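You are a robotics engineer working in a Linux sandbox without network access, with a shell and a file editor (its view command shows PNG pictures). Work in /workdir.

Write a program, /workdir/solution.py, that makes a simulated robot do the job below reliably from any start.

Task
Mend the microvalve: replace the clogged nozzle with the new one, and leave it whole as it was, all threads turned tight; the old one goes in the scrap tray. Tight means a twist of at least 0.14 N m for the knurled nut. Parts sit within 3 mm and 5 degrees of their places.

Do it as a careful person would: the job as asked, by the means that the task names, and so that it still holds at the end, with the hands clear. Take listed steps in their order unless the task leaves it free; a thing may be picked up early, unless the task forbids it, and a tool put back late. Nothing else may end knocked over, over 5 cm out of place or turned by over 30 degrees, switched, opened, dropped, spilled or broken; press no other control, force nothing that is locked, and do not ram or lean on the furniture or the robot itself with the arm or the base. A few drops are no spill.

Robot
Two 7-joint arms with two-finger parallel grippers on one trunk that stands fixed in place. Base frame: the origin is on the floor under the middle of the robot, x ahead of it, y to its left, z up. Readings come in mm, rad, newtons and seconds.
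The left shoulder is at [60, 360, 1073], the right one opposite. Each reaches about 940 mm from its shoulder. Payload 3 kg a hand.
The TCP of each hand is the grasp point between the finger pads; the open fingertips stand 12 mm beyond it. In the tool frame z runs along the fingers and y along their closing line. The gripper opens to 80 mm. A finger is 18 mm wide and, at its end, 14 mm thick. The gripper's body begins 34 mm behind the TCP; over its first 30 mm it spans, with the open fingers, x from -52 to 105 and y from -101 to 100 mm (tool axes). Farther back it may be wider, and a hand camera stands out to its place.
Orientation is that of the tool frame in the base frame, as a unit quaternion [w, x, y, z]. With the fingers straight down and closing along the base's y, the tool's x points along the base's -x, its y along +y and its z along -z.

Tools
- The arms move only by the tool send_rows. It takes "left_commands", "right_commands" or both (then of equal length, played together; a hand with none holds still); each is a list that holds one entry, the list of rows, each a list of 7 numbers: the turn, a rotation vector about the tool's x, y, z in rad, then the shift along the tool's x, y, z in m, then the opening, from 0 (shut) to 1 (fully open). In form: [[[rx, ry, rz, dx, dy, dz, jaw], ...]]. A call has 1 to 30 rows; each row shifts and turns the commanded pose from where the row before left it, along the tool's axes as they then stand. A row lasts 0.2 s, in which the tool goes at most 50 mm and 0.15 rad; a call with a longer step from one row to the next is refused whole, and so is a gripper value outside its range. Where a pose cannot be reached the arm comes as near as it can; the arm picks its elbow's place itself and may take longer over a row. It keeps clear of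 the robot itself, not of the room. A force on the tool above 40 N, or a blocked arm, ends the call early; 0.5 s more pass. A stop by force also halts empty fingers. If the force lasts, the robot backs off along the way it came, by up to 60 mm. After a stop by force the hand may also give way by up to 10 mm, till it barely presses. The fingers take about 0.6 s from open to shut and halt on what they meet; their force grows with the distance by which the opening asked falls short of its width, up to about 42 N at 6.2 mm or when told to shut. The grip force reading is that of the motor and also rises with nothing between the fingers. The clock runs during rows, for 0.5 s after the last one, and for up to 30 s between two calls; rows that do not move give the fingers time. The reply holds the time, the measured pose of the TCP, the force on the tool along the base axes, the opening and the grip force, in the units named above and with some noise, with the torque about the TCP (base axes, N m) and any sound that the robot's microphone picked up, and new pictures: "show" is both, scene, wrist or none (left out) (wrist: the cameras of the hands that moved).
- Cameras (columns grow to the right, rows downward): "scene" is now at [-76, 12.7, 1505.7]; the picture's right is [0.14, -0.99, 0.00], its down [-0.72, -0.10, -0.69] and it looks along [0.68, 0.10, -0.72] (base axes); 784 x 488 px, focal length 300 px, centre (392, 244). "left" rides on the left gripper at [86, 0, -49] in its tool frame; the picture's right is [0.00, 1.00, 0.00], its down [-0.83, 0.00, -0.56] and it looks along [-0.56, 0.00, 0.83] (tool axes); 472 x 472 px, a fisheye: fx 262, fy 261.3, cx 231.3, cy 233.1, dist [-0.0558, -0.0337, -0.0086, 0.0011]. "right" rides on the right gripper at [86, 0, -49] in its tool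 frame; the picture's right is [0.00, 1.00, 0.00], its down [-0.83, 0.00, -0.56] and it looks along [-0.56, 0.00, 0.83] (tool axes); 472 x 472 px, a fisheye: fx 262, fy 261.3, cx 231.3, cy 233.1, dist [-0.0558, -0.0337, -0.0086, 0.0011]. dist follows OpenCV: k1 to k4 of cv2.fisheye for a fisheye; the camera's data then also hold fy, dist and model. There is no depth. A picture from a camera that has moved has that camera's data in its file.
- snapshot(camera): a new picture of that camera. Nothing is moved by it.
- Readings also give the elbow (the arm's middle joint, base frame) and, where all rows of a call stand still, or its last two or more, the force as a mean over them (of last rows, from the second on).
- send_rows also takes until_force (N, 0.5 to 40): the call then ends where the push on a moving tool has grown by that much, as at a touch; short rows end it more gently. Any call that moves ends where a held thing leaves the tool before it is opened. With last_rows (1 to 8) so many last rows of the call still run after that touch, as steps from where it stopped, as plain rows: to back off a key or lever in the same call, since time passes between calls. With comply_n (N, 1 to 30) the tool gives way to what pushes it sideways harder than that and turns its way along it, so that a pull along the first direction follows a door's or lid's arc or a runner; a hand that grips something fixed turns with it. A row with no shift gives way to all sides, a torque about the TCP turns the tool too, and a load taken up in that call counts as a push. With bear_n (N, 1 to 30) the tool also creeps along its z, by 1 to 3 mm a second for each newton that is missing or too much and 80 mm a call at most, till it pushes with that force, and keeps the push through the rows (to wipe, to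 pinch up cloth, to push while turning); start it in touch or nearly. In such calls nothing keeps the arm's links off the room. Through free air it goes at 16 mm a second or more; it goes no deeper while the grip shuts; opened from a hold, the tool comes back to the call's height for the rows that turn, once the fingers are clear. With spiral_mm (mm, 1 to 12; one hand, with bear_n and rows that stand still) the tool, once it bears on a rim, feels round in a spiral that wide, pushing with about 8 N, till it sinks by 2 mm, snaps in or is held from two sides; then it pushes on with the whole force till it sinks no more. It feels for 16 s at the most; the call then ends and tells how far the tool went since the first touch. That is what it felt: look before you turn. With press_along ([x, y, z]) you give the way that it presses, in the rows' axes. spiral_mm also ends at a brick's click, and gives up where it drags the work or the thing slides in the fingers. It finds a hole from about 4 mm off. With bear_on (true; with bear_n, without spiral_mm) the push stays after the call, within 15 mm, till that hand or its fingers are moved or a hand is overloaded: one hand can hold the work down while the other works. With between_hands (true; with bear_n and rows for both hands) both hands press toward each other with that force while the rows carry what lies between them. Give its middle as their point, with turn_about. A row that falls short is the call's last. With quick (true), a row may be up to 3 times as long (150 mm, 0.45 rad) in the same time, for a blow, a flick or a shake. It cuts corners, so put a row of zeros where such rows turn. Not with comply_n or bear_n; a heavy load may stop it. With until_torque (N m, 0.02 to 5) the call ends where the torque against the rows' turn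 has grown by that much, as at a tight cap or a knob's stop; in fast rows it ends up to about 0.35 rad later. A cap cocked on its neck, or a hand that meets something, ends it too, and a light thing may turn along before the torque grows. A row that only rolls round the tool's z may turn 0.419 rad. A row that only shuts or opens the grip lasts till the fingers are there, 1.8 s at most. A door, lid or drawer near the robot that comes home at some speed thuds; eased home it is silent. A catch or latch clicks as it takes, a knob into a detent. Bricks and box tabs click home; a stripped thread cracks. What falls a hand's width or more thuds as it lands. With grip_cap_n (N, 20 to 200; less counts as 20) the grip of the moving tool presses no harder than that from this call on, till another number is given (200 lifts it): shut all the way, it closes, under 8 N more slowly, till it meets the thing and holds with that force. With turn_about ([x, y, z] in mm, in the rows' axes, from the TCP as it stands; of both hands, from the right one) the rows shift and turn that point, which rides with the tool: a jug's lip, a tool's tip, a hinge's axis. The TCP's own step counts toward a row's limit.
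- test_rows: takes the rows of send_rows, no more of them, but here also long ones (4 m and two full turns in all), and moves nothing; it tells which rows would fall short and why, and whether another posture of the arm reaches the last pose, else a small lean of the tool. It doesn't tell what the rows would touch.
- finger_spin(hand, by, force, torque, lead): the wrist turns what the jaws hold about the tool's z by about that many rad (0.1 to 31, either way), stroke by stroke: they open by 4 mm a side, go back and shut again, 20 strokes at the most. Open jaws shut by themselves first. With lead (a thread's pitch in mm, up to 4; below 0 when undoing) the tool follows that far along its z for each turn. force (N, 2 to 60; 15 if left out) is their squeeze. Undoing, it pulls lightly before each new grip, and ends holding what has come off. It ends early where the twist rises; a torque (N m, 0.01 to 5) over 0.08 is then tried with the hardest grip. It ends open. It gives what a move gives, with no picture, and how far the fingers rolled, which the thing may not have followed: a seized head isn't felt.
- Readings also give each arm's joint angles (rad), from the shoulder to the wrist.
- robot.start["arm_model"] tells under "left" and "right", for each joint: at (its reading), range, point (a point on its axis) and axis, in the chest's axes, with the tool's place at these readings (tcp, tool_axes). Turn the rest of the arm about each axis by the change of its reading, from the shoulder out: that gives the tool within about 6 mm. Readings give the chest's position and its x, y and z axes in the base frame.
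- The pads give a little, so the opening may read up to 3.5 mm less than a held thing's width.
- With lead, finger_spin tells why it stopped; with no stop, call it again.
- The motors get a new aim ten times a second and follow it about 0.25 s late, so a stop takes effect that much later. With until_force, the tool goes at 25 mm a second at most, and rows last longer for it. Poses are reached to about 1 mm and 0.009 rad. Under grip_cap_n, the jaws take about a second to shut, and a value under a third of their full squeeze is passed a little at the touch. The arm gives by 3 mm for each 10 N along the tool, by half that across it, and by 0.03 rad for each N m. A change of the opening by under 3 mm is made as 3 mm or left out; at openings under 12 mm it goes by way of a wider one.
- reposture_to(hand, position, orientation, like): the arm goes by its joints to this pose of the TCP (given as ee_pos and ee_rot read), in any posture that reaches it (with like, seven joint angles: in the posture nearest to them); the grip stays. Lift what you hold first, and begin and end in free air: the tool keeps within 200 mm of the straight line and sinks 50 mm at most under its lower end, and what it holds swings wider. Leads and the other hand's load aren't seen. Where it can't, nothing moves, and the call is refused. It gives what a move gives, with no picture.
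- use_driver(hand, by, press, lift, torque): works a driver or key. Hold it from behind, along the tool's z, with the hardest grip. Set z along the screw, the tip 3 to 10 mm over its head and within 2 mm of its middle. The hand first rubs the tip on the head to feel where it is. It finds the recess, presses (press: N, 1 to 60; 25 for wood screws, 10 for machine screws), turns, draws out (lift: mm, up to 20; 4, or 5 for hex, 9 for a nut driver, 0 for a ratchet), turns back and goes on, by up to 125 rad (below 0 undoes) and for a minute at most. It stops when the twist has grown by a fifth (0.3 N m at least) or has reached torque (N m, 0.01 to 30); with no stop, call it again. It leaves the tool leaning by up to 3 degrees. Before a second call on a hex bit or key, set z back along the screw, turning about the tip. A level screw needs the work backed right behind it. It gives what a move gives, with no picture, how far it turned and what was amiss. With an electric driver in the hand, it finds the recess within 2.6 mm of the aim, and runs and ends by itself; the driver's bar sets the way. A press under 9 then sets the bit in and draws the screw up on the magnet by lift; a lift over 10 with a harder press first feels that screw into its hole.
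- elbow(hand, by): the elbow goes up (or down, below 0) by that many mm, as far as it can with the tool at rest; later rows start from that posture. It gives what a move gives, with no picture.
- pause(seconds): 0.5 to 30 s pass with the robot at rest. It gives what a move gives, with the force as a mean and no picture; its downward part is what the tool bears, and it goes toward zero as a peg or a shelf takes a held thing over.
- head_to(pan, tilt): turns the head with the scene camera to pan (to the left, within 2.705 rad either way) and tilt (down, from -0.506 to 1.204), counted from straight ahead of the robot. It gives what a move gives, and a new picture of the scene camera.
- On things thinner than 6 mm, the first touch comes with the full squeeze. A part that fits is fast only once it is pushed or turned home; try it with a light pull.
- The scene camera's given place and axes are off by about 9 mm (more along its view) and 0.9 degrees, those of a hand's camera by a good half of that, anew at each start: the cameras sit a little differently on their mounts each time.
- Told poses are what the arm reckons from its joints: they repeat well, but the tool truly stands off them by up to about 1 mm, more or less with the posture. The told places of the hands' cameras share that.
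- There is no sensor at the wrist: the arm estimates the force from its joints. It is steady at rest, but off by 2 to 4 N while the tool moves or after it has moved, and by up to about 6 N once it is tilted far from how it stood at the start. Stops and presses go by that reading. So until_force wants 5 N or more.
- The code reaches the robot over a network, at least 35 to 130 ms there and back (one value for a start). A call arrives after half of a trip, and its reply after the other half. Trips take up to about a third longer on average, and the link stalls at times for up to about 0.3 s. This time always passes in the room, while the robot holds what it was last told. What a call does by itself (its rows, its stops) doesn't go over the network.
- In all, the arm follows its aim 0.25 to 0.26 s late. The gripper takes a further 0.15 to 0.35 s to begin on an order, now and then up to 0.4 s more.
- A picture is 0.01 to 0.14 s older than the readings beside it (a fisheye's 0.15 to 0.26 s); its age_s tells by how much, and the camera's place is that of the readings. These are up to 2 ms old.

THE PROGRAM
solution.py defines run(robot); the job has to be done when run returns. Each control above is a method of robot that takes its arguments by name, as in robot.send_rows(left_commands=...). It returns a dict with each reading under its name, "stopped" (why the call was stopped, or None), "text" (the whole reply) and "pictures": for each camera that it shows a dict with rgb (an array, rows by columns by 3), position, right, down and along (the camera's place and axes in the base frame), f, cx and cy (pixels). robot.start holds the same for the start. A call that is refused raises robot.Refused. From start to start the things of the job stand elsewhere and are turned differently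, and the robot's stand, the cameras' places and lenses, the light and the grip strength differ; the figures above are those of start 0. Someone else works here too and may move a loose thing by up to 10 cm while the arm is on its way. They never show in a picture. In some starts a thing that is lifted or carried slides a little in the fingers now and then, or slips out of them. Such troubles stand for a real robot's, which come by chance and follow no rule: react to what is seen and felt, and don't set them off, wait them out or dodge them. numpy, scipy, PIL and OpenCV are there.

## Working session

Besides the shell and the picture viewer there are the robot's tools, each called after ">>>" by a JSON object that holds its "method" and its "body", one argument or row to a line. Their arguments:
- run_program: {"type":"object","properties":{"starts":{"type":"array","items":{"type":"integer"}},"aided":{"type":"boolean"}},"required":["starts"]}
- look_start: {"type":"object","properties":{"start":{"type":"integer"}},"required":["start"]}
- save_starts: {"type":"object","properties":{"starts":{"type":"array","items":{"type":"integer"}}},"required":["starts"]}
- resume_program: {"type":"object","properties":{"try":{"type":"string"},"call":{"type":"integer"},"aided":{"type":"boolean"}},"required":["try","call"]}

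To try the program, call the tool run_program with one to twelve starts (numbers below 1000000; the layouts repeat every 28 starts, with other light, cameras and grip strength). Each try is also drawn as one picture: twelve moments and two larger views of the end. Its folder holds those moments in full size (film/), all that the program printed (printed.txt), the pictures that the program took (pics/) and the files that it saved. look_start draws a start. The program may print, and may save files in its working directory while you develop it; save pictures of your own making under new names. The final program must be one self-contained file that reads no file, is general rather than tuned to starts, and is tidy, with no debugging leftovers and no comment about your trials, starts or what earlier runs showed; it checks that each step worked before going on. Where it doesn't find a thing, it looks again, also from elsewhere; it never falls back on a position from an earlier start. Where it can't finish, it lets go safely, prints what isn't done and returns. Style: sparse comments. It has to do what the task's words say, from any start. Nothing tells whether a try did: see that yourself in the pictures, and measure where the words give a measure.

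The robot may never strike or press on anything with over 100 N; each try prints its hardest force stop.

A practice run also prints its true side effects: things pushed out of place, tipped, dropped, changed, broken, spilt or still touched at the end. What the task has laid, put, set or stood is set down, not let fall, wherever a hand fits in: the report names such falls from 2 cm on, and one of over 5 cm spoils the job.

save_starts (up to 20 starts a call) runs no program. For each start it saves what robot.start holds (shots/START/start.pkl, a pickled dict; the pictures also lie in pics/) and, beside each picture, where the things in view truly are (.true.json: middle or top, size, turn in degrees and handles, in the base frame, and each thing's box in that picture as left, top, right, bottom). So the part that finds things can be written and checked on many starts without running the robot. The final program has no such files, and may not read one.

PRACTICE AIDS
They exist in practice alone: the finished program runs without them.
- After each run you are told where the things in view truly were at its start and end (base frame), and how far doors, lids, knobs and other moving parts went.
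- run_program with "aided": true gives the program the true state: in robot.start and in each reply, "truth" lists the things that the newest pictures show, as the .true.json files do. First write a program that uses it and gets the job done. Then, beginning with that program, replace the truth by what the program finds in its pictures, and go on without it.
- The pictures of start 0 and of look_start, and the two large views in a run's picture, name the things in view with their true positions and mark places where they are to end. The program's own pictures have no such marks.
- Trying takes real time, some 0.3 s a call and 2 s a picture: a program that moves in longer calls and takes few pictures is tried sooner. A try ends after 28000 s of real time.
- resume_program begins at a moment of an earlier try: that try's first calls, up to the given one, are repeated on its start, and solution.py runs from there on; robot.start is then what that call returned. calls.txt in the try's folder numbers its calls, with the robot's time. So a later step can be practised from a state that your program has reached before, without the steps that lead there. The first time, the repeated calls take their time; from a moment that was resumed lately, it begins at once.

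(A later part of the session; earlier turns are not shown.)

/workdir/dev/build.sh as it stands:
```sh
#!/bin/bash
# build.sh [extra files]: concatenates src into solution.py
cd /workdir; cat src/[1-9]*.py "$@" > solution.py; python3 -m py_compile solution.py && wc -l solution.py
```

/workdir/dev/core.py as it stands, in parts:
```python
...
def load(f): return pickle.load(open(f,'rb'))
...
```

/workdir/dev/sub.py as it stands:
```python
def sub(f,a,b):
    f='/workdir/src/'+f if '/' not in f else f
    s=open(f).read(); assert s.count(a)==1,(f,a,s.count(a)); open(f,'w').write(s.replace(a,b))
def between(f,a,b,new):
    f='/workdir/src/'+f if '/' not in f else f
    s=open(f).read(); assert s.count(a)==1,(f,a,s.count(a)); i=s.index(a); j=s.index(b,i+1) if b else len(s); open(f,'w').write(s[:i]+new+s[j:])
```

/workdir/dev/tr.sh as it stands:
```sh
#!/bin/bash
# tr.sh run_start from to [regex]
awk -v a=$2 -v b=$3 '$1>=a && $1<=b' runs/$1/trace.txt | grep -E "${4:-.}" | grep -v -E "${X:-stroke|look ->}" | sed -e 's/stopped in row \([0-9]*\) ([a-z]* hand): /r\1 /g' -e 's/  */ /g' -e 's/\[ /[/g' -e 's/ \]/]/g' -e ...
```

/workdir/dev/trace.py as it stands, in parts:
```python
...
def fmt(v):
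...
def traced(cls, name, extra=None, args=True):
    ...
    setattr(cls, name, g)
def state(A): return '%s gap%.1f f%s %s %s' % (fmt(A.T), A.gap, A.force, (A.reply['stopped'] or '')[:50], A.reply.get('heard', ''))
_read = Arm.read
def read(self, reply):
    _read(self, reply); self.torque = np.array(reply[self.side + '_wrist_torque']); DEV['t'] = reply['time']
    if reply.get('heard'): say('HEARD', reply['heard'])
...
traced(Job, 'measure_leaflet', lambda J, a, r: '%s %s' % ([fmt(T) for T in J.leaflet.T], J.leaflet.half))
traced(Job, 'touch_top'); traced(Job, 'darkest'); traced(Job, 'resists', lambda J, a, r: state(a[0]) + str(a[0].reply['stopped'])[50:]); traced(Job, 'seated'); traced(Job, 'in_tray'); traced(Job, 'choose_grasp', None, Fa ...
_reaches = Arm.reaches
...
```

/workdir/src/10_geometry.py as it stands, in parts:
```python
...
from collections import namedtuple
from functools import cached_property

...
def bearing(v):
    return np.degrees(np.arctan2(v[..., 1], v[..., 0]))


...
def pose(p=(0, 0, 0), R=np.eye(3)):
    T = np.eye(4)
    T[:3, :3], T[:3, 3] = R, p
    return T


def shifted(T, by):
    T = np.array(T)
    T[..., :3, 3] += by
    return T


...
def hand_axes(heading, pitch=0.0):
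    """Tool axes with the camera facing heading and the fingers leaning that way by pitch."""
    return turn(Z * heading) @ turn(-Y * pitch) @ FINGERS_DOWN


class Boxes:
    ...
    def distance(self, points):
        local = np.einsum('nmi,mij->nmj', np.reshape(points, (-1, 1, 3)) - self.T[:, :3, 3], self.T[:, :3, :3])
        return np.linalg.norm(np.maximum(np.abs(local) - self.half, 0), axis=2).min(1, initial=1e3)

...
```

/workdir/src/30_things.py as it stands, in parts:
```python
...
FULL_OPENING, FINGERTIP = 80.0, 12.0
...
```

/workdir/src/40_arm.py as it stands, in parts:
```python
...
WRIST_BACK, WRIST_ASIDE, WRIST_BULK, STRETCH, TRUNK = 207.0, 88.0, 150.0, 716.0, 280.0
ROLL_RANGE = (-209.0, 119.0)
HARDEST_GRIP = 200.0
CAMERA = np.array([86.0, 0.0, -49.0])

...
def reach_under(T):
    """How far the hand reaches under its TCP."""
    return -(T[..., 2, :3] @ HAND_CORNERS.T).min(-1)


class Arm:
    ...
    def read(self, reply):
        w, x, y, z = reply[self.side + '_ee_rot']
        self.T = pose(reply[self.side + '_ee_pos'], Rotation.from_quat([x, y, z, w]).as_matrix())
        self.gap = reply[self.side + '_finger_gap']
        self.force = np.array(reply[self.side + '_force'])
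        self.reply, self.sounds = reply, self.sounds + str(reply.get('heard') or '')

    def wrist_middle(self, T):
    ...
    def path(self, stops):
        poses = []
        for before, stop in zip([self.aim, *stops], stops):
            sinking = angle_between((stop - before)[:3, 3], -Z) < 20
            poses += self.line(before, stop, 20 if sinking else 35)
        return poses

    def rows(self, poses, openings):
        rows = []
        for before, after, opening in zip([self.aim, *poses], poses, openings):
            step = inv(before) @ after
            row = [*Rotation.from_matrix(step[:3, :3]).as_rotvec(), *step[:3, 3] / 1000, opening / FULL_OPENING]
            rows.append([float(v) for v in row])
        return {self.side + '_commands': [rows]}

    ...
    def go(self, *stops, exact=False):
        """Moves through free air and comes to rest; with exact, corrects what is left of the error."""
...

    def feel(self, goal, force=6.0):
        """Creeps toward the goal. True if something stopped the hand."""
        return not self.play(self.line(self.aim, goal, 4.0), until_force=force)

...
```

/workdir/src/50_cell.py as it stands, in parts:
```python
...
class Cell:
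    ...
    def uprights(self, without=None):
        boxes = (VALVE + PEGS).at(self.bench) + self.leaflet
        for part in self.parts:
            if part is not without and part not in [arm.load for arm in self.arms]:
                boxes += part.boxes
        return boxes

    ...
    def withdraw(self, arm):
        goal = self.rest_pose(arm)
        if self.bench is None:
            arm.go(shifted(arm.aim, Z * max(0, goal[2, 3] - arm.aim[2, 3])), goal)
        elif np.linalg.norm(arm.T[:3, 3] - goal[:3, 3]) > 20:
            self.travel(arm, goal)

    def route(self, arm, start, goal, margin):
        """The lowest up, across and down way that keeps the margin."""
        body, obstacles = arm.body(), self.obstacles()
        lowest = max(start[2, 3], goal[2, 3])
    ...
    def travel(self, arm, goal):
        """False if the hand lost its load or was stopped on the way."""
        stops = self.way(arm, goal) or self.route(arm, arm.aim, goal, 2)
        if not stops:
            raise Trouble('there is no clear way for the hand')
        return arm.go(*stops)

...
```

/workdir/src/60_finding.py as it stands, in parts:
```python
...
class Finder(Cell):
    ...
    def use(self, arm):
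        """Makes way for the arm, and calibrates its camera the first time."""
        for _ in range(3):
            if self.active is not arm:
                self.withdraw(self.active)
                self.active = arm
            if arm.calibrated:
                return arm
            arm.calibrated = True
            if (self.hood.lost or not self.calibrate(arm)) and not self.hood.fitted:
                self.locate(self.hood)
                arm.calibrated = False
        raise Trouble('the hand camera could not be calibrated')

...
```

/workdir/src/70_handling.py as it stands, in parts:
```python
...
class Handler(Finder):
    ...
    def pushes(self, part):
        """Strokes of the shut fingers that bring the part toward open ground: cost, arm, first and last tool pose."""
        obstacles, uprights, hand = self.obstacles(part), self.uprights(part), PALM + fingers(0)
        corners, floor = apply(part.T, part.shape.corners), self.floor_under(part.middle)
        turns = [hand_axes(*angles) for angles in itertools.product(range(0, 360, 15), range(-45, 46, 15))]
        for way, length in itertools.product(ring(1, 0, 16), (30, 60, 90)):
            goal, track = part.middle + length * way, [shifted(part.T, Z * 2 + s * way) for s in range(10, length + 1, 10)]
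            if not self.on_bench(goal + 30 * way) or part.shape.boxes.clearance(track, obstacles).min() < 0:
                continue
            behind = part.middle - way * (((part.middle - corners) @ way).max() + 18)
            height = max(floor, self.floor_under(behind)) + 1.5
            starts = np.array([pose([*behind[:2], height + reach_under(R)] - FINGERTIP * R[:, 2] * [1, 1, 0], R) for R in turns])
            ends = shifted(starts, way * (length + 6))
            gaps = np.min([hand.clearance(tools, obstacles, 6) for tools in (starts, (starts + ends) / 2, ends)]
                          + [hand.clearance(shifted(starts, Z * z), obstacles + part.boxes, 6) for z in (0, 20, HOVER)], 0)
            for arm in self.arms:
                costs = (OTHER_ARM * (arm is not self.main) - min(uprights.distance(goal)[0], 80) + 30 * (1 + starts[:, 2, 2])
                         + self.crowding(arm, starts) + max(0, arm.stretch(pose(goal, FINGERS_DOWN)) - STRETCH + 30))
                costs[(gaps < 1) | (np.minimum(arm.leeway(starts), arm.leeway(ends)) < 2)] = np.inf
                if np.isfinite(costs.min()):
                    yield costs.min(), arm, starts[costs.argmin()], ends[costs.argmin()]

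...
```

```bash
cd /workdir && N=60 W=150 X="stroke|measure.*None|look ->|unreachable|feel|> locate|confirm" dev/tr.sh 030_start133 500 800; grep -c unreachable runs/0{25,26,28,29,30}_*/trace.txt | grep -v ":0" | tr '\n' ' '; grep unreachable runs/030_start133/trace.txt | sed 's/  */ /g' | uniq | head -12
```

```text
 517 measure clogged nozzle (v27,v28) [-214.3 -150.6 11.6] -> (0.7,<[-209.2 -150.7 14.5] y-118 t0@-118>) m0.72 err[0.1 -0.8 0.6] dyaw1 tt0
 517 choose_grasp -> (0.7,R,<[-209.2 -150.7 14.5] h92 p-0> open31 grip17 hold[0. 0. 0.]) 
 539 grasp grip17 -> True <[-209. -149.6 14.4] h91 p-0> gap16.4 
 545 > set_down R <[187.4 -90.4 20.] h45 p10>
 561 measure clogged nozzle (v31,v32) [186.8 -90.8 11.6] -> (0.6,<[188.6 -88.9 18.5] y8 t0@8>) m0.56 err[0.3 0.5 0.6] dyaw-7 tt0
 561 in_tray -> True 
 561 > put_on new nozzle
 586 measure new nozzle (v33,v34) [-85.9 -43.5 11.6] -> (0.9,<[-81.9 -41.5 9.7] y106 t85@14>) m0.91 err[-0.7 -0.2 -0.2] dyaw-0 tt85
 586 choose_grasp -> (115.9,L,<[-88.6 -43.8 14.] h-1 p-0> open35 grip17 hold[-7. -0. 4.3]) 
 599 grasp grip17 -> True <[-88.8 -42.8 13.5] h-4 p-0> gap20.2 
 600 > put_aside L
 600 choose_grasp -> (73.0,L,<[-42.6 -105.8 15.7] h-150 p10> open34 grip12 hold[-7.1 0. 8.6]) 
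 600 choose_grasp -> (73.0,L,<[-42.6 -105.8 15.7] h-150 p10> open34 grip12 hold[-7.1 0. 8.6]) 
 600 choose_grasp -> (68.5,L,<[-52.2 -106.1 16.1] h-60 p-50> open34 grip17 hold[-8.7 0. 1.4]) 
 600 choose_grasp -> (69.6,L,<[-209.5 -148.1 15.9] h75 p20> open34 grip17 hold[4.4 0. 6.3]) 
 600 choose_grasp -> (73.0,L,<[-42.6 -105.8 15.7] h-150 p10> open34 grip12 hold[-7.1 0. 8.6]) 
 600 > set_down L <[-56.2 -113.6 13.9] h30 p-0>
 619 measure new nozzle (v36,v37) [-56. -112. 11.6] -> (0.9,<[-49.7 -106.2 7.2] y32 t103@46>) m0.90 err[0.1 -0.6 0.3] dyaw23 tt103
 619 choose_grasp -> (110.8,L,<[-54.4 -111.1 14.2] h46 p-0> open34 grip17 hold[-6.8 -0. 7.]) 
 635 grasp grip17 -> True <[-54.5 -110.6 14.7] h47 p0> gap18.5 
 636 > put_aside L
 636 choose_grasp -> (82.6,L,<[-31. -132.8 15.5] h-165 p15> open36 grip17 hold[3.8 0. 6.3]) 
 636 choose_grasp -> (79.9,L,<[-21.5 -150.3 15.5] h180 p15> open41 grip12 hold[-6.4 0. 9.]) 
 636 choose_grasp -> (82.6,L,<[-31. -132.8 15.5] h-165 p15> open36 grip17 hold[3.8 0. 6.3]) 
 636 choose_grasp -> (68.7,L,<[-51.1 -105.6 16.1] h-75 p-50> open34 grip17 hold[-8.7 0. 1.4]) 
 636 choose_grasp -> (94.7,L,<[-1.5 -190.3 17.7] h180 p5> open41 grip12 hold[-7.7 0. 9.9]) 
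 636 choose_grasp -> (82.6,L,<[-31. -132.8 15.5] h-165 p15> open36 grip17 hold[3.8 0. 6.3]) 
 636 > set_down L <[-37. -134. 14.7] h30 p10>
 657 measure new nozzle (v39,v40) [-35.7 -134.9 11.6] -> (0.9,<[-30.6 -130.4 8.5] y-150 t90@30>) m0.92 err[-0.6 -0.3 0.6] dyaw-30 tt90
 657 choose_grasp -> (82.6,L,<[-31.5 -133.2 15.5] h-165 p15> open36 grip17 hold[3.8 0. 6.3]) 
 657 choose_grasp -> (93.7,L,<[-24.4 -124.6 17.7] h-135 p5> open41 grip12 hold[-7.7 0. 9.9]) 
 657 choose_grasp -> (104.7,L,<[-36.6 -133.9 13.9] h30 p-0> open34 grip17 hold[-7. -0. 5.4]) 
 670 grasp grip17 -> True <[-37.3 -134.1 14.2] h30 p0> gap18.4 
 671 > put_aside L
 671 choose_grasp -> (82.8,L,<[-31. -132.8 16.1] h-165 p15> open36 grip17 hold[3.9 0. 6.8]) 
 671 choose_grasp -> (72.9,L,<[-42.7 -105.7 15.7] h-150 p10> open34 grip12 hold[-7.1 0. 8.6]) 
 671 choose_grasp -> (69.1,L,<[-212.2 -158.2 15.5] h75 p15> open34 grip12 hold[-6.4 -0. 9.]) 
 671 > set_down L <[-56.8 -113.9 14.2] h30 p-0>
 689 measure new nozzle (v42,v43) [-56. -114.3 11.6] -> (1.0,<[-49.6 -110.4 8.5] y-150 t90@30>) m0.96 err[0.2 -0.7 0.6] dyaw-30 tt90
 689 choose_grasp -> (71.2,L,<[-53.5 -112.7 16.9] h-150 p20> open34 grip17 hold[7.1 -0. 6.4]) 
 689 choose_grasp -> (86.6,L,<[-42.3 -106.1 17.7] h-150 p5> open34 grip12 hold[-7.7 0. 9.9]) 
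 689 choose_grasp -> (96.2,L,<[-53.5 -112.7 16.9] h-150 p20> open34 grip17 hold[7.1 -0. 6.4]) 
 689 choose_grasp -> (104.6,L,<[-55.7 -114. 13.9] h30 p-0> open34 grip17 hold[-7. -0. 5.4]) 
 703 grasp grip17 -> True <[-55.4 -114. 14.4] h30 p-0> gap18.4 
 704 > put_aside L
 704 choose_grasp -> (82.6,L,<[-31. -132.8 15.5] h-165 p15> open36 grip17 hold[3.8 0. 6.3]) 
 704 choose_grasp -> (68.5,L,<[-52.3 -106.1 16.1] h-60 p-50> open34 grip17 hold[-8.7 0. 1.4]) 
 704 choose_grasp -> (82.6,L,<[-31. -132.8 15.5] h-165 p15> open36 grip17 hold[3.8 0. 6.3]) 
 704 choose_grasp -> (69.1,L,<[-212.2 -158.2 15.5] h75 p15> open34 grip12 hold[-6.4 -0. 9.]) 
 704 > set_down L <[-36.2 -133.6 14.4] h30 p-0>
 727 measure new nozzle (v45,v46) [-34.8 -134.2 11.6] -> (0.9,<[-31.2 -130.1 8.5] y-150 t90@30>) m0.93 err[0.2 -0.6 0.6] dyaw-30 tt90
 727 choose_grasp -> (82.6,L,<[-32.2 -132.9 15.5] h-165 p15> open36 grip17 hold[3.8 0. 6.3]) 
 727 choose_grasp -> (93.7,L,<[-25.1 -124.3 17.7] h-135 p5> open41 grip12 hold[-7.7 0. 9.9]) 
 727 choose_grasp -> (104.7,L,<[-37.3 -133.6 13.9] h30 p-0> open34 grip17 hold[-7. -0. 5.4]) 
 743 grasp grip17 -> True <[-36.8 -134.3 14.2] h31 p0> gap18.4 
 745 > put_aside L
 745 choose_grasp -> (82.6,L,<[-31. -132.8 15.5] h-165 p15> open36 grip17 hold[3.8 0. 6.3]) 
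 745 choose_grasp -> (68.5,L,<[-52.2 -106.1 16.1] h-60 p-50> open34 grip17 hold[-8.7 0. 1.4]) 
 745 choose_grasp -> (82.6,L,<[-31. -132.8 15.5] h-165 p15> open36 grip17 hold[3.8 0. 6.3]) 
 745 choose_grasp -> (69.1,L,<[-212.2 -158.2 15.5] h75 p15> open34 grip12 hold[-6.4 -0. 9.]) 
runs/026_start113/trace.txt:3 runs/028_start145/trace.txt:3 runs/028_start147/trace.txt:6 runs/028_start150/trace.txt:3 runs/028_start152/trace.txt:75 runs/029_start143/trace.txt:6 runs/029_start145/trace.txt:3 runs/029_start170/trace.txt:6 runs/030_start133/trace.txt:424 runs/030_start200/trace.txt:9 runs/030_start206/trace.txt:3 runs/030_start222/trace.txt:9  600 NOTE unreachable L <[ -16.9 -148.1 13.9] h-15 p-0>
 600 NOTE unreachable L <[ -13.6 -143.8 13.9] h-60 p-0>
 600 NOTE unreachable L <[ -8.1 -136.9 13.9] h105 p-0>
 600 NOTE unreachable L <[ -16.9 -148.1 13.9] h-15 p-0>
 600 NOTE unreachable L <[ -3.1 -148.1 13.9] h-165 p-0>
 636 NOTE unreachable L <[ 10. -116.9 15. ] h90 p-0>
 636 NOTE unreachable L <[ -2.7 -188.1 14.9] h-165 p5>
 636 NOTE unreachable L <[ 13.4 -124. 15. ] h-120 p-0>
 648 NOTE unreachable L <[ -18.6 -123. 67.3] h30 p-0>
 648 NOTE unreachable L <[ -20.8 -120.3 67.3] h45 p-0>
 648 NOTE unreachable L <[ -17.3 -126.2 67.3] h15 p-0>
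 652 NOTE unreachable L <[ -26.2 -144.3 70.4] h-45 p-0>
```

```bash
cd /workdir && ls runs/030_start133/film; grep -n "STOP" runs/030_start133/trace.txt | cut -c1-160; grep unreachable runs/028_start152/trace.txt | sed 's/  */ /g' | uniq | head -8;  grep unreachable runs/030_start{200,222,206}/trace.txt runs/029_start1{43,70}/trace.txt | sed 's/  */ /g' | uniq
```

```text
00_0s.png
01_39s.png
02_74s.png
03_108s.png
04_164s.png
05_234s.png
06_333s.png
07_470s.png
08_659s.png
09_777s.png
10_908s.png
11_1058s.png
 1616 NOTE unreachable L <[183.7 -43.1 69. ] h15 p-0>
 1616 NOTE unreachable L <[182.4 -39.9 69. ] h30 p-0>
 1665 NOTE unreachable L <[ 177.9 -153.7 91. ] h-15 p-0>
 1665 NOTE unreachable L <[ 178.4 -150.3 91. ] h-0 p-0>
 1665 NOTE unreachable L <[ 178. -146.8 91. ] h15 p-0>
 1665 NOTE unreachable L <[ 176.6 -143.6 91. ] h30 p-0>
 1665 NOTE unreachable L <[ 174.5 -140.9 91. ] h45 p-0>
 1665 NOTE unreachable L <[ 176.6 -156.9 91. ] h-30 p-0>
runs/030_start200/trace.txt: 584 NOTE unreachable R <[ 108.1 -173.4 26.9] h-120 p-55>
runs/030_start200/trace.txt: 1061 NOTE unreachable R <[ -13.2 -161.8 48.6] h-105 p-60>
runs/030_start222/trace.txt: 732 NOTE unreachable R <[ 204.5 -159.5 45.6] y60 t110@60>
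runs/030_start222/trace.txt: 780 NOTE unreachable R <[ 192.8 -119.7 31. ] y60 t115@60>
runs/030_start206/trace.txt: 1147 NOTE unreachable L <[ -17.8 -152.1 93.7] y15 t110@15>
runs/029_start143/trace.txt: 950 NOTE unreachable L <[ -54. -188.9 44.8] y-15 t110@-15>
runs/029_start143/trace.txt: 950 NOTE unreachable L <[ -54. -188.9 69.8] y-15 t110@-15>
runs/029_start170/trace.txt: 844 NOTE unreachable R <[ 261.4 -164.9 44.8] y60 t110@60>
```

View /workdir/runs/030_start133/film.png

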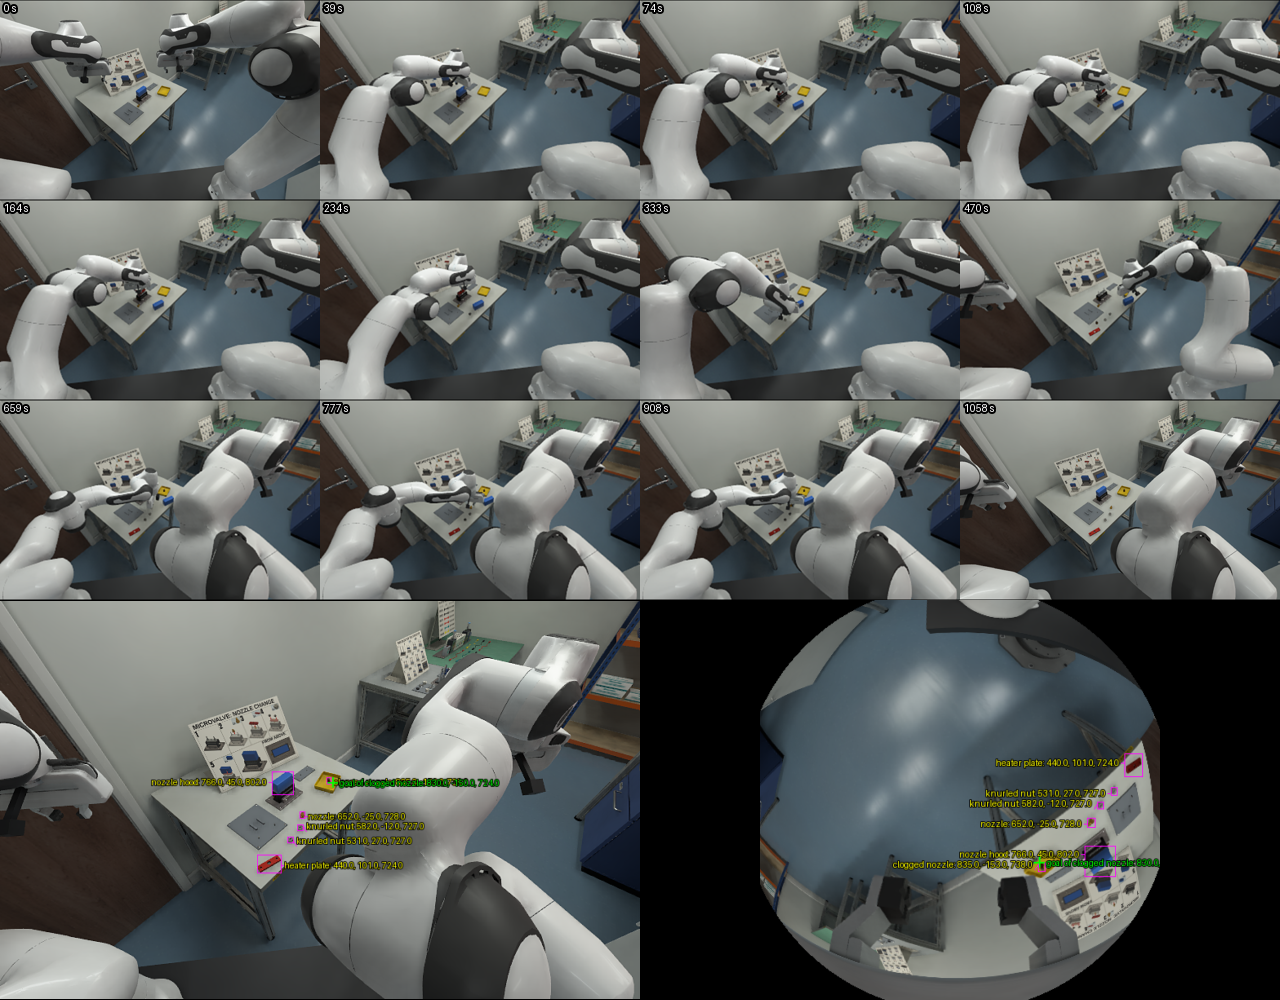

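```bash
cd /workdir && awk '$2>=597 && $2<=601' runs/030_start133/calls.txt; cat > dev/probe.py <<'EOF'

def run(robot):
    np.set_printoptions(precision=2, suppress=True)
    r = robot.pause(seconds=0.5)
    for s in ('left', 'right'): print(s, r[s + '_joint angles'], r[s + '_elbow'], r[s + '_ee_pos'])
    A = Arm.__new__(Arm); A.robot, A.side, A.sign, A.sounds, A.opening = robot, 'left', 1, '', 0.0
    A.shoulder = np.array([60, 360, 1073.]); A.read(r); A.aim = A.T
    goal = pose([631, -86, 734], hand_axes(-15))
    def test():
        poses = A.path([shifted(A.aim, Z * 60), shifted(goal, Z * 90), goal])
        print(robot.test_rows(**A.rows(poses, [0] * len(poses)))['text'][:600])
    test()
    A.go(shifted(A.aim, Z * 100))
    r = robot.elbow(hand='left', by=200); print(r['left_joint angles'], r['left_elbow'], r['text'][-200:]); A.read(r); A.aim = A.T
    test()
EOF
dev/build.sh dev/probe.py
```

```text
258 597.2 s send_rows
259 598.8 s send_rows
260 600.1 s send_rows
1823 solution.py
```

>>> {"method": "resume_program", "body": {
  "try": "030_start133",
  "call": 260,
  "aided": true
}}

```text
start 133: the program ran to its end; ended at 604 s after 5 calls; force stops 0; side effects: jv nozzle is still touched; picture: runs/031_start133/film.png
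truly, at the start (base frame, mm): nozzle middle [679.0, 73.0, 730.0], turned -119.0 degrees; nozzle hood middle [766.0, 45.0, 802.0], turned -45.0 degrees; scrap top [830.0, -150.0, 724.0], turned -29.0 degrees; scrap tray middle [830.0, -150.0, 731.0], turned -29.0 degrees
truly, at the end (base frame, mm): nozzle middle [679.0, 74.0, 854.0], turned -119.0 degrees; heater plate middle [440.0, 101.0, 724.0], turned -60.0 degrees; nozzle hood middle [691.0, -167.0, 744.0], turned -64.0 degrees; knurled nut middle [582.0, -12.0, 727.0], turned 66.0 degrees; knurled nut middle [531.0, 27.0, 727.0], turned 91.0 degrees; clogged nozzle middle [835.0, -153.0, 738.0], turned -90.0 degrees; scrap top [830.0, -150.0, 724.0], turned -29.0 degrees; scrap tray middle [830.0, -150.0, 731.0], turned -29.0 degrees; leaflet middle [1012.0, 193.0, 853.0], turned -55.0 degrees
left [2.775, -1.253, -2.122, 1.574, -1.204, 1.051, 0.159] [378.0, 407.0, 1131.0] [672.2, 76.9, 757.5]
right [-1.234, -1.178, 0.665, 2.63, 0.609, 1.593, -0.929] [20.1, -91.1, 1253.9] [339.9, -439.0, 1123.2]
left hand would fall short: row 6, 7, 9, 11 (row 6: joint 1 at its end (1 is at the shoulder); short by 21.0 mm and 0.07 rad; another posture of the arm reaches the last pose)
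[2.854, -0.899, -2.26, 1.658, -0.808, 0.988, 0.023] [347.1, 378.0, 1229.2] 63, 0.609, 1.593, -0.929]
right_elbow: [20.1, -91.1, 1253.9]
chest position: [-0.0, -0.0, 1072.8]
chest axes: [[1.0, 0.0, 0.0], [0.0, 1.0, 0.0001], [0.0, -0.0001, 1.0]]
head pan, tilt: [-0.093, 0.777]
left hand would fall short: row 7, 8, 12 (row 7: joint 1 at its end (1 is at the shoulder); short by 30.0 mm and 0.087 rad; another posture of the arm reaches the last pose)
```

```bash
cd /workdir && cat > dev/probe.py <<'EOF'

def run(robot):
    np.set_printoptions(precision=2, suppress=True)
    r = robot.pause(seconds=0.5)
    def mk(side, sign):
        A = Arm.__new__(Arm); A.robot, A.side, A.sign, A.sounds, A.opening = robot, side, sign, '', 0.0
        A.shoulder = np.array([60, 360 * sign, 1073.]); A.read(r); A.aim = A.T; return A
    def show(A, t): print(t, A.side, np.array(A.reply[A.side + '_joint angles']), A.reply[A.side + '_elbow'], A.T[:3, 3], A.reply['time'])
    def repo(A, T):
        x, y, z, w = Rotation.from_matrix(T[:3, :3]).as_quat(); b = np.radians(bearing(T[:3, 3] - A.shoulder))
        try:
            A.read(robot.reposture_to(hand=A.side, position=list(T[:3, 3]), orientation=[w, x, y, z], like=[float(b), 0, 0, 2.3, 0, 1, float(b)])); A.aim = A.T; show(A, 'repo')
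        except robot.Refused as e: print('refused', e)
    for A, out in ((mk('left', 1), (690, 20)), (mk('right', -1), (700, -100))):
        rest = pose(A.shoulder + [280, A.sign * 80, 50], hand_axes(0))
        if A.sign > 0: A.go(shifted(A.aim, Z * 150), rest)
        show(A, 'rest'); repo(A, rest)
        for k in range(3):
            T = pose([*out, 850], hand_axes(-30 * A.sign))
            A.go(pose([out[0] - 60, out[1] * .8 + 72 * A.sign, 1100], T[:3, :3]), T); show(A, 'out')
            A.go(pose([out[0] - 60, out[1] * .8 + 72 * A.sign, 1100], T[:3, :3]), rest); show(A, 'rest')
        repo(A, rest)
EOF
dev/build.sh dev/probe.py
```

```text
1830 solution.py
```

>>> {"method": "resume_program", "body": {
  "try": "030_start133",
  "call": 260,
  "aided": true
}}

```text
start 133: the program ran to its end; ended at 686 s after 21 calls; force stops 0; side effects: jv nozzle is still touched; picture: runs/032_start133/film.png
truly, at the start (base frame, mm): nozzle middle [679.0, 73.0, 730.0], turned -119.0 degrees; nozzle hood middle [766.0, 45.0, 802.0], turned -45.0 degrees; scrap top [830.0, -150.0, 724.0], turned -29.0 degrees; scrap tray middle [830.0, -150.0, 731.0], turned -29.0 degrees
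truly, at the end (base frame, mm): nozzle middle [347.0, 443.0, 1119.0], turned -71.0 degrees; heater plate middle [440.0, 101.0, 724.0], turned -60.0 degrees; nozzle hood middle [691.0, -167.0, 744.0], turned -64.0 degrees; knurled nut middle [582.0, -12.0, 727.0], turned 66.0 degrees; knurled nut middle [531.0, 27.0, 727.0], turned 91.0 degrees; clogged nozzle middle [835.0, -153.0, 738.0], turned -90.0 degrees; scrap top [830.0, -150.0, 724.0], turned -29.0 degrees
rest left [ 0.86 -1.32 -0.73  2.62 -0.72  1.72  0.51] [-89.1, 616.0, 1211.0] [ 338.9  439.6 1122.5] 606.5
repo left [-0.33 -0.88  0.04  2.68  0.04  1.33 -0.32] [-118.0, 295.1, 1339.1] [ 340.3  440.4 1123. ] 609.2
out left [ 0.19  0.83  0.38  1.48 -0.36  0.92  0.17] [334.0, 274.8, 1229.9] [689.8  21.3 846.3] 616.5
rest left [-0.33 -0.88  0.04  2.68  0.03  1.34 -0.31] [-119.1, 294.9, 1339.0] [ 339.5  440.  1123. ] 622.0
out left [ 0.18  0.83  0.4   1.48 -0.37  0.92  0.17] [334.1, 277.1, 1231.1] [689.4  20.6 848.4] 629.3
rest left [-0.36 -0.88  0.06  2.68  0.05  1.33 -0.33] [-115.9, 288.8, 1338.8] [ 340.   440.2 1121.8] 634.9
out left [ 0.17  0.83  0.41  1.48 -0.38  0.91  0.18] [334.1, 279.0, 1231.1] [689.3  20.2 849.2] 642.2
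rest left [-0.37 -0.88  0.07  2.68  0.06  1.34 -0.33] [-115.8, 286.0, 1338.1] [ 338.9  439.1 1122. ] 647.8
repo left [-0.33 -0.87  0.04  2.68  0.03  1.34 -0.31] [-117.0, 294.9, 1339.1] [ 340.3  440.1 1123. ] 648.6
rest right [-1.23 -1.18  0.67  2.63  0.61  1.59 -0.93] [20.1, -91.1, 1253.9] [ 339.9 -439.  1123.2] 601.1
repo right [-0.27 -0.87 -0.01  2.68 -0.01  1.33 -0.27] [-123.0, -310.0, 1339.0] [ 340.1 -439.9 1122.6] 650.9
out right [ 0.16  0.72  0.27  1.62 -0.24  0.83  0.  ] [322.0, -295.0, 1256.9] [698.9 -99.1 849.5] 657.2
rest right [-0.27 -0.87 -0.01  2.68 -0.01  1.33 -0.28] [-122.8, -311.0, 1339.0] [ 340.9 -440.2 1122.6] 662.4
out right [ 0.14  0.73  0.29  1.62 -0.26  0.83  0.01] [324.0, -299.0, 1256.0] [ 699.9 -100.1  848.9] 668.7
rest right [-0.28 -0.87  0.    2.68 -0.    1.33 -0.28] [-122.0, -308.0, 1338.9] [ 340.6 -438.8 1123.1] 673.9
out right [ 0.14  0.73  0.29  1.62 -0.26  0.83  0.02] [323.9, -299.9, 1256.0] [ 700.3 -100.2  848.8] 680.2
rest right [-0.28 -0.87  0.    2.68  0.    1.34 -0.29] [-122.1, -307.0, 1339.1] [ 340.4 -439.9 1124.1] 685.4
repo right [-0.28 -0.87  0.01  2.68  0.    1.33 -0.28] [-122.1, -307.0, 1339.1] [ 340.4 -439.8 1122.8] 686.3
```

```bash
cd /workdir && cat > e.py <<'EOF'
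exec(open('dev/sub.py').read())
sub('40_arm.py',"ROLL_RANGE = (-209.0, 119.0)\n","ROLL_RANGE = (-209.0, 119.0)\nREST_JOINTS = [-0.28, -0.87, 0.0, 2.68, 0.0, 1.33, -0.28]  # rad\n")
sub('40_arm.py',"        self.force = np.array(reply[self.side + '_force'])\n","        self.force = np.array(reply[self.side + '_force'])\n        self.twist = abs(np.degrees(reply[self.side + '_joint angles'][2]))\n")
sub('40_arm.py','''    def feel(self''','''    def untwist(self):
        """At the rest pose: brings the elbow back into the plane of the arm."""
        x, y, z, w = Rotation.from_matrix(self.aim[:3, :3]).as_quat().tolist()
        with suppress(self.robot.Refused):
            self.read(self.robot.reposture_to(hand=self.side, position=self.aim[:3, 3].tolist(),
                                              orientation=[w, x, y, z], like=REST_JOINTS))
            self.aim = self.T

    def feel(self''')
sub('10_geometry.py',"from functools","from contextlib import suppress\nfrom functools")
sub('50_cell.py','''            self.travel(arm, goal)

    def route''','''            self.travel(arm, goal)
        if arm.twist > 8 and np.linalg.norm(arm.T[:3, 3] - goal[:3, 3]) < 20:
            arm.untwist()

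    def route''')
sub('60_finding.py',"            if self.active is not arm:\n                self.withdraw","            if self.active is not arm or arm.twist > 75:\n                self.withdraw")
sub('dev/trace.py',"traced(Job, 'touch_top');","traced(Arm, 'untwist', lambda A, a, r: 'NOTE twist %.0f' % A.twist); traced(Job, 'withdraw', 'outer'); traced(Job, 'touch_top');")
sub('dev/trace.py',"def state(A): return '%s gap%.1f f%s %s %s' % (fmt(A.T), A.gap,","def state(A): return '%s j%.0f gap%.1f f%s %s %s' % (fmt(A.T), A.twist, A.gap,")
EOF
python3 e.py; N=22 W=150 X="stroke|measure.*None|look ->|unreachable|> locate" dev/tr.sh 030_start202 500 690; echo;  N=14 W=150 X="stroke|measure.*None|look ->|unreachable|> locate" dev/tr.sh 030_start203 940 1030; echo; N=16 W=150 X="stroke|measure.*None|look ->|unreachable|> locate" dev/tr.sh 030_start220 400 460
```

```text
 521 measure new nozzle (v28,v32) [32.1 -72.2 11.6] -> (1.0,<[35.2 -70. 8.5] y-116 t90@64>) m0.99 err[0.4 -0.3 0.4] dyaw-30 tt90
 521 choose_grasp -> (inf,None,None) 
 521 > push_free new nozzle
 538 feel <[37.5 -46.7 50.5] h105 p45> 7 -> False <[37.6 -47.2 50.7] h105 p45> gap0.0 
 541 feel <[37.3 -82.7 50.5] h105 p45> 9 -> False <[37.3 -82.5 50.7] h105 p45> gap0.0 
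 552 measure new nozzle (v33,v34) [33.9 -76.9 11.6] -> (1.0,<[35. -70. 8.5] y-116 t90@64>) m0.96 err[0.3 -0.1 0.4] dyaw-30 tt90
 552 choose_grasp -> (inf,None,None) 
 552 > push_free new nozzle
 572 feel <[37.3 -46.7 50.5] h105 p45> 7 -> False <[36.8 -46.8 50.9] h105 p45> gap0.0 
 574 feel <[37.2 -82.7 50.5] h105 p45> 9 -> False <[37.5 -82.4 51.] h105 p45> gap0.0 
 585 measure new nozzle (v35,v36) [34. -76.5 11.6] -> (0.9,<[35.3 -70. 8.5] y-117 t90@63>) m0.95 err[0.4 -0.4 0.4] dyaw30 tt90
 585 choose_grasp -> (inf,None,None) 
 585 > push_free new nozzle
 605 feel <[37.6 -46.8 50.5] h105 p45> 7 -> False <[37.2 -46.9 50.9] h105 p45> gap0.0 
 607 feel <[37.4 -82.8 50.5] h105 p45> 9 -> False <[37.2 -82. 50.7] h105 p45> gap0.0 
 618 measure new nozzle (v37,v38) [33.8 -76.5 11.6] -> (1.0,<[35.1 -69.8 8.5] y-117 t90@63>) m0.95 err[0.4 -0.1 0.4] dyaw30 tt90
 618 choose_grasp -> (inf,None,None) 
 618 > push_free new nozzle
 638 feel <[37.4 -46.6 50.5] h105 p45> 7 -> False <[37.3 -46.7 50.3] h105 p45> gap0.0 
 640 feel <[37.3 -82.6 50.5] h105 p45> 9 -> False <[37.4 -82. 50.2] h105 p45> gap0.0 
 652 measure new nozzle (v39,v40) [33.9 -76.8 11.6] -> (1.0,<[35.1 -70. 8.5] y-116 t90@64>) m0.97 err[0.3 -0.2 0.4] dyaw30 tt90
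 652 choose_grasp -> (inf,None,None) 

 942 feel <[-30. 0. 101.] h180 p-0> -> True <[-29.6 0.2 111.6] h-180 p-0> gap0.0 r4 the force on the to 
 943 touch_top R [-30. 0. 99.] 135.1 -> 818.8 
 943 > snap_on_hood
 943 > put_on hood
 943 choose_grasp -> (inf,None,None) 
 943 > push_free hood
 953 measure hood (v44,v45) [-18.6 125.9 19.2] -> (0.8,<[-22.9 127.9 16.8] y164 t90@74>) m0.76 err[0.8 0.3 -0.5] dyaw1 tt90
 963 darkest 1 -> 0.2 
 971 darkest -1 -> 0.0 
 971 choose_grasp -> (inf,None,None) 
 971 > push_free hood
 979 feel <[-90.5 148.8 42.5] h30 p45> 7 -> False <[-90.9 149.2 42.8] h30 p45> gap0.0 
 982 feel <[-57.3 135. 42.5] h30 p45> 9 -> False <[-58. 134.6 43.7] h30 p45> gap0.0 
 993 measure hood (v48,v49) [-1.4 123.2 19.2] -> (0.9,<[0.5 122. 16.8] y170 t90@80>) m0.89 err[0.3 0.6 -0.5] dyaw0 tt90

 406 feel <[72.1 -90.9 13.5] h90 p-0> 7 -> False <[72.3 -90.3 13.2] h90 p0> gap0.0 
 410 feel <[6.1 -91. 13.5] h90 p-0> 9 -> False <[6.2 -90.2 13.8] h90 p0> gap0.0 
 418 measure heater plate (v19,v20) [-20.7 -101.6 3.6] -> (0.8,<[-16.3 -107. 4.5] y-36 t0@144>) m0.77 err[0.5 -0.4 0.5] dyaw-1 tt180
 418 choose_grasp -> (inf,None,None) 
 418 > push_free heater plate
 428 measure heater plate (v21,v22) [-14.2 -109.1 3.6] -> (0.8,<[-15.1 -106.5 9.5] y-32 t25@-133>) m0.78 err[1. -1.6 5.5] dyaw3 tt180
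 428 choose_grasp -> (inf,None,None) 
 428 > push_free heater plate
 438 measure heater plate (v23,v24) [-19.2 -106.4 3.6] -> (0.7,<[-16. -108.4 5.2] y-36 t22@-121>) m0.74 err[-0.9 -0.7 1.2] dyaw-1 tt180
 438 choose_grasp -> (inf,None,None) 
 438 > push_free heater plate
 446 measure heater plate (v25,v26) [-14.2 -109.4 3.6] -> (0.8,<[-15.3 -106.7 9.5] y-32 t25@-132>) m0.82 err[0.8 -1.4 5.5] dyaw3 tt180
 446 choose_grasp -> (inf,None,None) 
 446 > push_free heater plate
 456 measure heater plate (v27,v28) [-19.1 -106.4 3.6] -> (0.7,<[-16. -108.1 5.4] y-35 t21@-120>) m0.74 err[-0.6 -0.7 1.4] dyaw-1 tt180
 456 choose_grasp -> (inf,None,None) 
```

```bash
cd /workdir && cat > e.py <<'EOF'
exec(open('dev/sub.py').read())
sub('70_handling.py',"itertools.product(range(0, 360, 15), range(-45, 46, 15))]\n","itertools.product(range(0, 360, 15), range(-50, 21, 10))]\n")
sub('70_handling.py',"min(uprights.distance(goal)[0], 80)","min(uprights.distance(goal)[0], 110)")
EOF
python3 e.py; python3 -c "
exec(open('dev/core.py').read())
print([(p,round(float(reach_under(hand_axes(0,p))-FINGERTIP*np.cos(np.radians(p))),1)) for p in range(-60,36,5)])"; N=24 W=150 X="stroke|measure.*None|look ->|unreachable|> locate" dev/tr.sh 030_start215 590 800; echo;  N=14 W=150 X="stroke|unreachable" dev/tr.sh 030_start218 440 580; echo; N=16 W=150 X="stroke|unreachable|look ->" dev/tr.sh 030_start222 550 640; grep -h "feel.*True\|STOP" runs/030_start213/trace.txt | grep -E "STOP" | cut -c1-150
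```

```text
[(-60, 17.0), (-55, 10.5), (-50, 6.9), (-45, 6.4), (-40, 5.8), (-35, 5.2), (-30, 4.5), (-25, 3.8), (-20, 3.1), (-15, 2.3), (-10, 1.6), (-5, 0.8), (0, 0.0), (5, 0.8), (10, 1.6), (15, 2.3), (20, 3.1), (25, 3.8), (30, 4.5), (35, 11.6)]
 592 confirm heater plate v37 -> True <[51.4 -191.1 4.5] y-45 t0@-45> err[-0.4 0.4 0.2] dyaw0 tt0
 595 feel <[51.4 -191.1 14.] h135 p-0> 7 -> False <[51.9 -190.6 14.6] h135 p-0> gap38.1 
 598 grasp grip24 -> True <[51.9 -190.8 14.6] h135 p-0> gap23.5 
 602 check_hold R -> None v38 hold [-0.4 0. 10.1] tilt 0.3 err[-0.9 0.5 -0.6] dyaw0 tt0
 602 > insert R
 609 feel <[0.1 -0.3 87.6] h-180 p-0> 6 -> True <[0.2 0.2 90.7] h180 p-0> gap23.5 r8 the force on the to 
 612 confirm heater plate v39 -> True <[0.7 -0.2 80.5] y-0 t0@0> err[0.4 -0.5 0.2] dyaw-0 tt0
 612 seated heater plate -> True 
 612 > put_on nut
 612 choose_grasp -> (inf,None,None) 
 612 > push_free nut
 641 measure nut (v40,v41,v42) [14.2 -79.2 10.2] -> (0.5,<[14.8 -79.2 10.2] y-19 t90@-19>) m0.46 err[-0.4 0.6 -0.] dyaw30 tt90
 641 choose_grasp -> (inf,None,None) 
 641 > push_free nut
 670 measure nut (v43,v44,v45) [-61.5 -26.4 18.2] -> (0.2,<[-59.6 -30. 15.] y49 t0@0>) m0.19 err[-18.3 88. 4.7] dyaw-22 tt90
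 676 measure nut (v43,v44,v45,v46) [-61.5 -26.4 18.2] -> (0.1,<[-58.3 -8.8 18.2] y85 t90@-95>) m0.14 err[-2.5 102. 8.] dyaw14 tt90
 687 measure nut (v43,v47,v48) [15.5 -80.3 10.2] -> (0.4,<[14.8 -80.1 10.2] y-19 t90@-19>) m0.42 err[-1. -0.1 -0.] dyaw30 tt90
 687 choose_grasp -> (inf,None,None) 
 687 > push_free nut
 735 measure nut (v53,v54,v55) [202.3 15.9 10.2] -> (0.1,<[206.7 26.6 9.8] y-95 t50@-95>) m0.08 err[65.3 128. 2.5] dyaw-26 tt0
 759 measure nut (v57,v58,v59) [118.6 41. 10.2] -> (0.1,<[118.8 27.9 10.2] y5 t90@5>) m0.14 err[148.9 3. -0.] dyaw-6 tt90
 780 confirm scrap tray v63 -> True <[139.1 -92.9 11.] y-25 t0@155> err[1. -0.9 -0.3] dyaw-0 tt0

 447 look -> v20 <[-65. 16.9 106.] h60 p0>
 450 look -> v21 <[-166.7 88.2 70.] h45 p-0>
 450 measure clogged nozzle (v20,v21) [-176.4 79. 11.6] -> (0.9,<[-174.5 85.3 8.3] y130 t103@47>) m0.93 err[-0.5 -0.2 1.3] dyaw-0 tt103
 450 in_tray -> False 
 450 choose_grasp -> (62.6,R,<[-180.3 80.9 17.1] h-103 p-15> open40 grip17 hold[4.1 -0. 10.6]) 
 461 confirm clogged nozzle v22 -> True <[-174.5 85.9 8.3] y129 t103@46> err[0.2 -0.2 1.3] dyaw-1 tt103
 465 feel <[-180.3 81.6 17.1] h-104 p-15> 7 -> False <[-180.5 81.5 17.] h-104 p-15> gap40.1 
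 468 grasp grip17 -> True <[-180.5 81.6 17.] h-104 p-15> gap18.2 
 474 confirm scrap tray v23 -> True <[195.4 -87.5 11.] y146 t0@146> err[0.4 -0.9 0.] dyaw-0 tt0
 474 > set_down R <[193. -95.1 20.5] h-105 p-20>
 479 feel <[193. -95.1 12.5] h-105 p-20> 6 -> True <[192.9 -95.3 22.6] h-105 p-20> gap16.3 r8 the force on the to 
 482 > locate clogged nozzle
 485 look -> v24 <[187.7 -99. 71.5] h-120 p0>
 489 look -> v25 <[184.8 -95. 70.2] h150 p-0>

 550 NOTE DROP new nozzle <[-49.4 -106.8 79.7] h115 p11>
 555 > locate new nozzle
 578 measure new nozzle (v34,v35) [-16.2 110.3 11.6] -> (0,None) m0.00
 583 measure new nozzle (v34,v35,v36) [-16.2 110.3 11.6] -> (0,None) m0.00
 606 confirm scrap tray v38 -> True <[-11.9 -127.7 11.] y8 t0@-172> err[-1.2 -0.6 -0.2] dyaw0 tt0
 610 confirm scrap tray v39 -> True <[-11.7 -126.9 11.] y8 t0@-172> err[-0.5 -0.2 -0.2] dyaw0 tt0
 620 measure new nozzle (v40,v41) [-42.4 61.1 11.6] -> (0,None) m0.00
 626 measure new nozzle (v40,v41,v42) [-42.4 61.1 11.6] -> (0,None) m0.00
 629 confirm scrap tray v43 -> True <[-11.4 -127. 11.] y8 t0@-172> err[-0.4 -0.5 -0.2] dyaw0 tt0
 634 confirm scrap tray v44 -> True <[-11.5 -127. 11.] y8 t0@-172> err[-0.4 -0.4 -0.2] dyaw0 tt0
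 637 confirm scrap tray v45 -> True <[-11.7 -128.1 11.] y8 t0@-172> err[-1.4 -1. -0.2] dyaw0 tt0
```

```bash
cd /workdir && sed -i 's/range(-50, 21, 10))\]/range(-50, 31, 10))]/' src/70_handling.py; N=40 W=150 X="stroke|unreachable" dev/tr.sh 030_start218 489 580; python3 - <<'EOF'
exec(open('dev/core.py').read())
last=None
for n in range(1,45):
    try: d=load('runs/030_start218/v%03d.pkl'%n)
    except: break
    t=[t['centre'] for t in d['truth'] if t['name']=='nozzle']
    if t and t!=last: print(n,t); last=t
EOF
grep -n "f\[" runs/030_start213/trace.txt | awk -F'f\\[' '{split($2,a,"]"); n=split(a[1],b," "); m=0; for(i=1;i<=n;i++){v=b[i]<0?-b[i]:b[i]; if(v>m)m=v}; if(m>25) print}' | cut -c1-150 | head -5
```

```text
 489 look -> v25 <[184.8 -95. 70.2] h150 p-0>
 489 measure clogged nozzle (v24,v25) [196.5 -102.1 11.6] -> (0.8,<[198.8 -94. 12.5] y-106 t90@74>) m0.79 err[-0.2 -0.4 0.5] dyaw-0 tt90
 489 in_tray -> True 
 489 > put_on new nozzle
 489 choose_grasp -> (32.2,R,<[78.8 86.3 14.] h111 p-0> open33 grip17 hold[1.5 0. -0.5]) 
 495 confirm new nozzle v26 -> True <[79.5 85.3 14.5] y34 t0@34> err[0.2 -0.2 0.5] dyaw-3 tt0
 499 feel <[79. 86.7 14.] h109 p-0> 7 -> False <[79. 86.8 13.4] h109 p0> gap34.3 
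 502 grasp grip17 -> True <[79. 86.8 13.6] h108 p0> gap16.3 
 507 check_hold R -> None v27 hold [1.4 0. 9.4] tilt 1.2 err[-0.1 -1.1 1.3] dyaw-1 tt0
 507 > locate new nozzle
 511 look -> v28 <[0.1 -48.1 178.1] h90 p30>
 520 look -> v29 <[-31.7 18.1 247.8] h-30 p15>
 524 look -> v30 <[-42.3 -76.5 159.7] h-30 p-0>
 524 confirm scrap tray v30 -> True <[197.3 -88.3 11.] y146 t0@146> err[-0.5 -2.9 0.] dyaw-0 tt0
 529 look -> v31 <[34.2 -65.9 160.2] h-135 p-0>
 529 confirm scrap tray v31 -> True <[195.7 -88.2 11.] y146 t0@146> err[-0.3 -1.2 0.] dyaw-0 tt0
 532 look -> v32 <[42.2 124. 160.] h-150 p-0>
 532 confirm scrap tray v32 -> True <[196.6 -89.8 11.] y146 t0@146> err[-1.9 -2.2 0.] dyaw0 tt0
 537 look -> v33 <[-33.8 134.3 160.4] h-46 p0>
 537 confirm scrap tray v33 -> True <[196.9 -88.9 11.] y146 t0@146> err[-1.1 -2.4 0.] dyaw-1 tt0
 540 look -> v34 <[165.9 31.5 160.] h-60 p0>
 540 confirm scrap tray v34 -> True <[195.1 -88.7 11.] y146 t0@146> err[-0.9 -0.6 0.] dyaw-1 tt0
 545 look -> v35 <[236.4 2.8 159.5] h-165 p0>
 545 confirm scrap tray v35 -> True <[194.9 -88.5 11.] y146 t0@146> err[-0.7 -0.5 0.] dyaw-0 tt0
 550 look -> v36 <[-156.1 -25.5 160.9] h-135 p-0>
 550 confirm scrap tray v36 -> False <[194.9 -88.5 11.] y146 t0@146> err[-0.7 -0.5 0.] dyaw-0 tt0
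 554 look -> v37 <[-155.9 -94.4 160.6] h135 p0>
 554 confirm scrap tray v37 -> False <[194.9 -88.5 11.] y146 t0@146> err[-0.7 -0.5 0.] dyaw-0 tt0
 557 look -> v38 <[-174.9 48.4 159.7] h120 p-0>
 557 confirm scrap tray v38 -> False <[194.9 -88.5 11.] y146 t0@146> err[-0.7 -0.5 0.] dyaw-0 tt0
 561 look -> v39 <[-153.7 103. 160.4] h-165 p-0>
 561 confirm scrap tray v39 -> False <[194.9 -88.5 11.] y146 t0@146> err[-0.7 -0.5 0.] dyaw-0 tt0
 566 look -> v40 <[234.7 -192.4 159.5] h120 p-0>
 566 confirm scrap tray v40 -> True <[194.8 -87. 11.] y146 t0@146> err[0.9 -0.3 0.] dyaw-0 tt0
 572 look -> v41 <[209.2 -185.6 196.] h-90 p-0>
 572 confirm scrap tray v41 -> True <[195.1 -87.8 11.] y146 t0@146> err[0. -0.7 0.] dyaw-0 tt0
 572 NOTE FAIL seat the new nozzle the new nozzle was not found
 572 > clear_hands
 575 HEARD thud
1 [[608.0, -40.0, 734.0]]
27 [[523.0, 41.0, 814.0]]
28 [[480.0, 39.0, 889.0]]
29 [[540.0, 69.0, 958.0]]
30 [[447.0, 82.0, 870.0]]
31 [[457.0, 5.0, 870.0]]
32 [[647.0, -3.0, 870.0]]
33 [[658.0, 73.0, 870.0]]
34 [[555.0, -126.0, 870.0]]
35 [[525.0, -197.0, 869.0]]
36 [[498.0, 195.0, 871.0]]
37 [[429.0, 195.0, 870.0]]
38 [[572.0, 214.0, 870.0]]
39 [[626.0, 193.0, 870.0]]
40 [[330.0, -195.0, 869.0]]
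41 [[337.0, -170.0, 906.0]]
42 [[326.0, -136.0, 728.0]]
```

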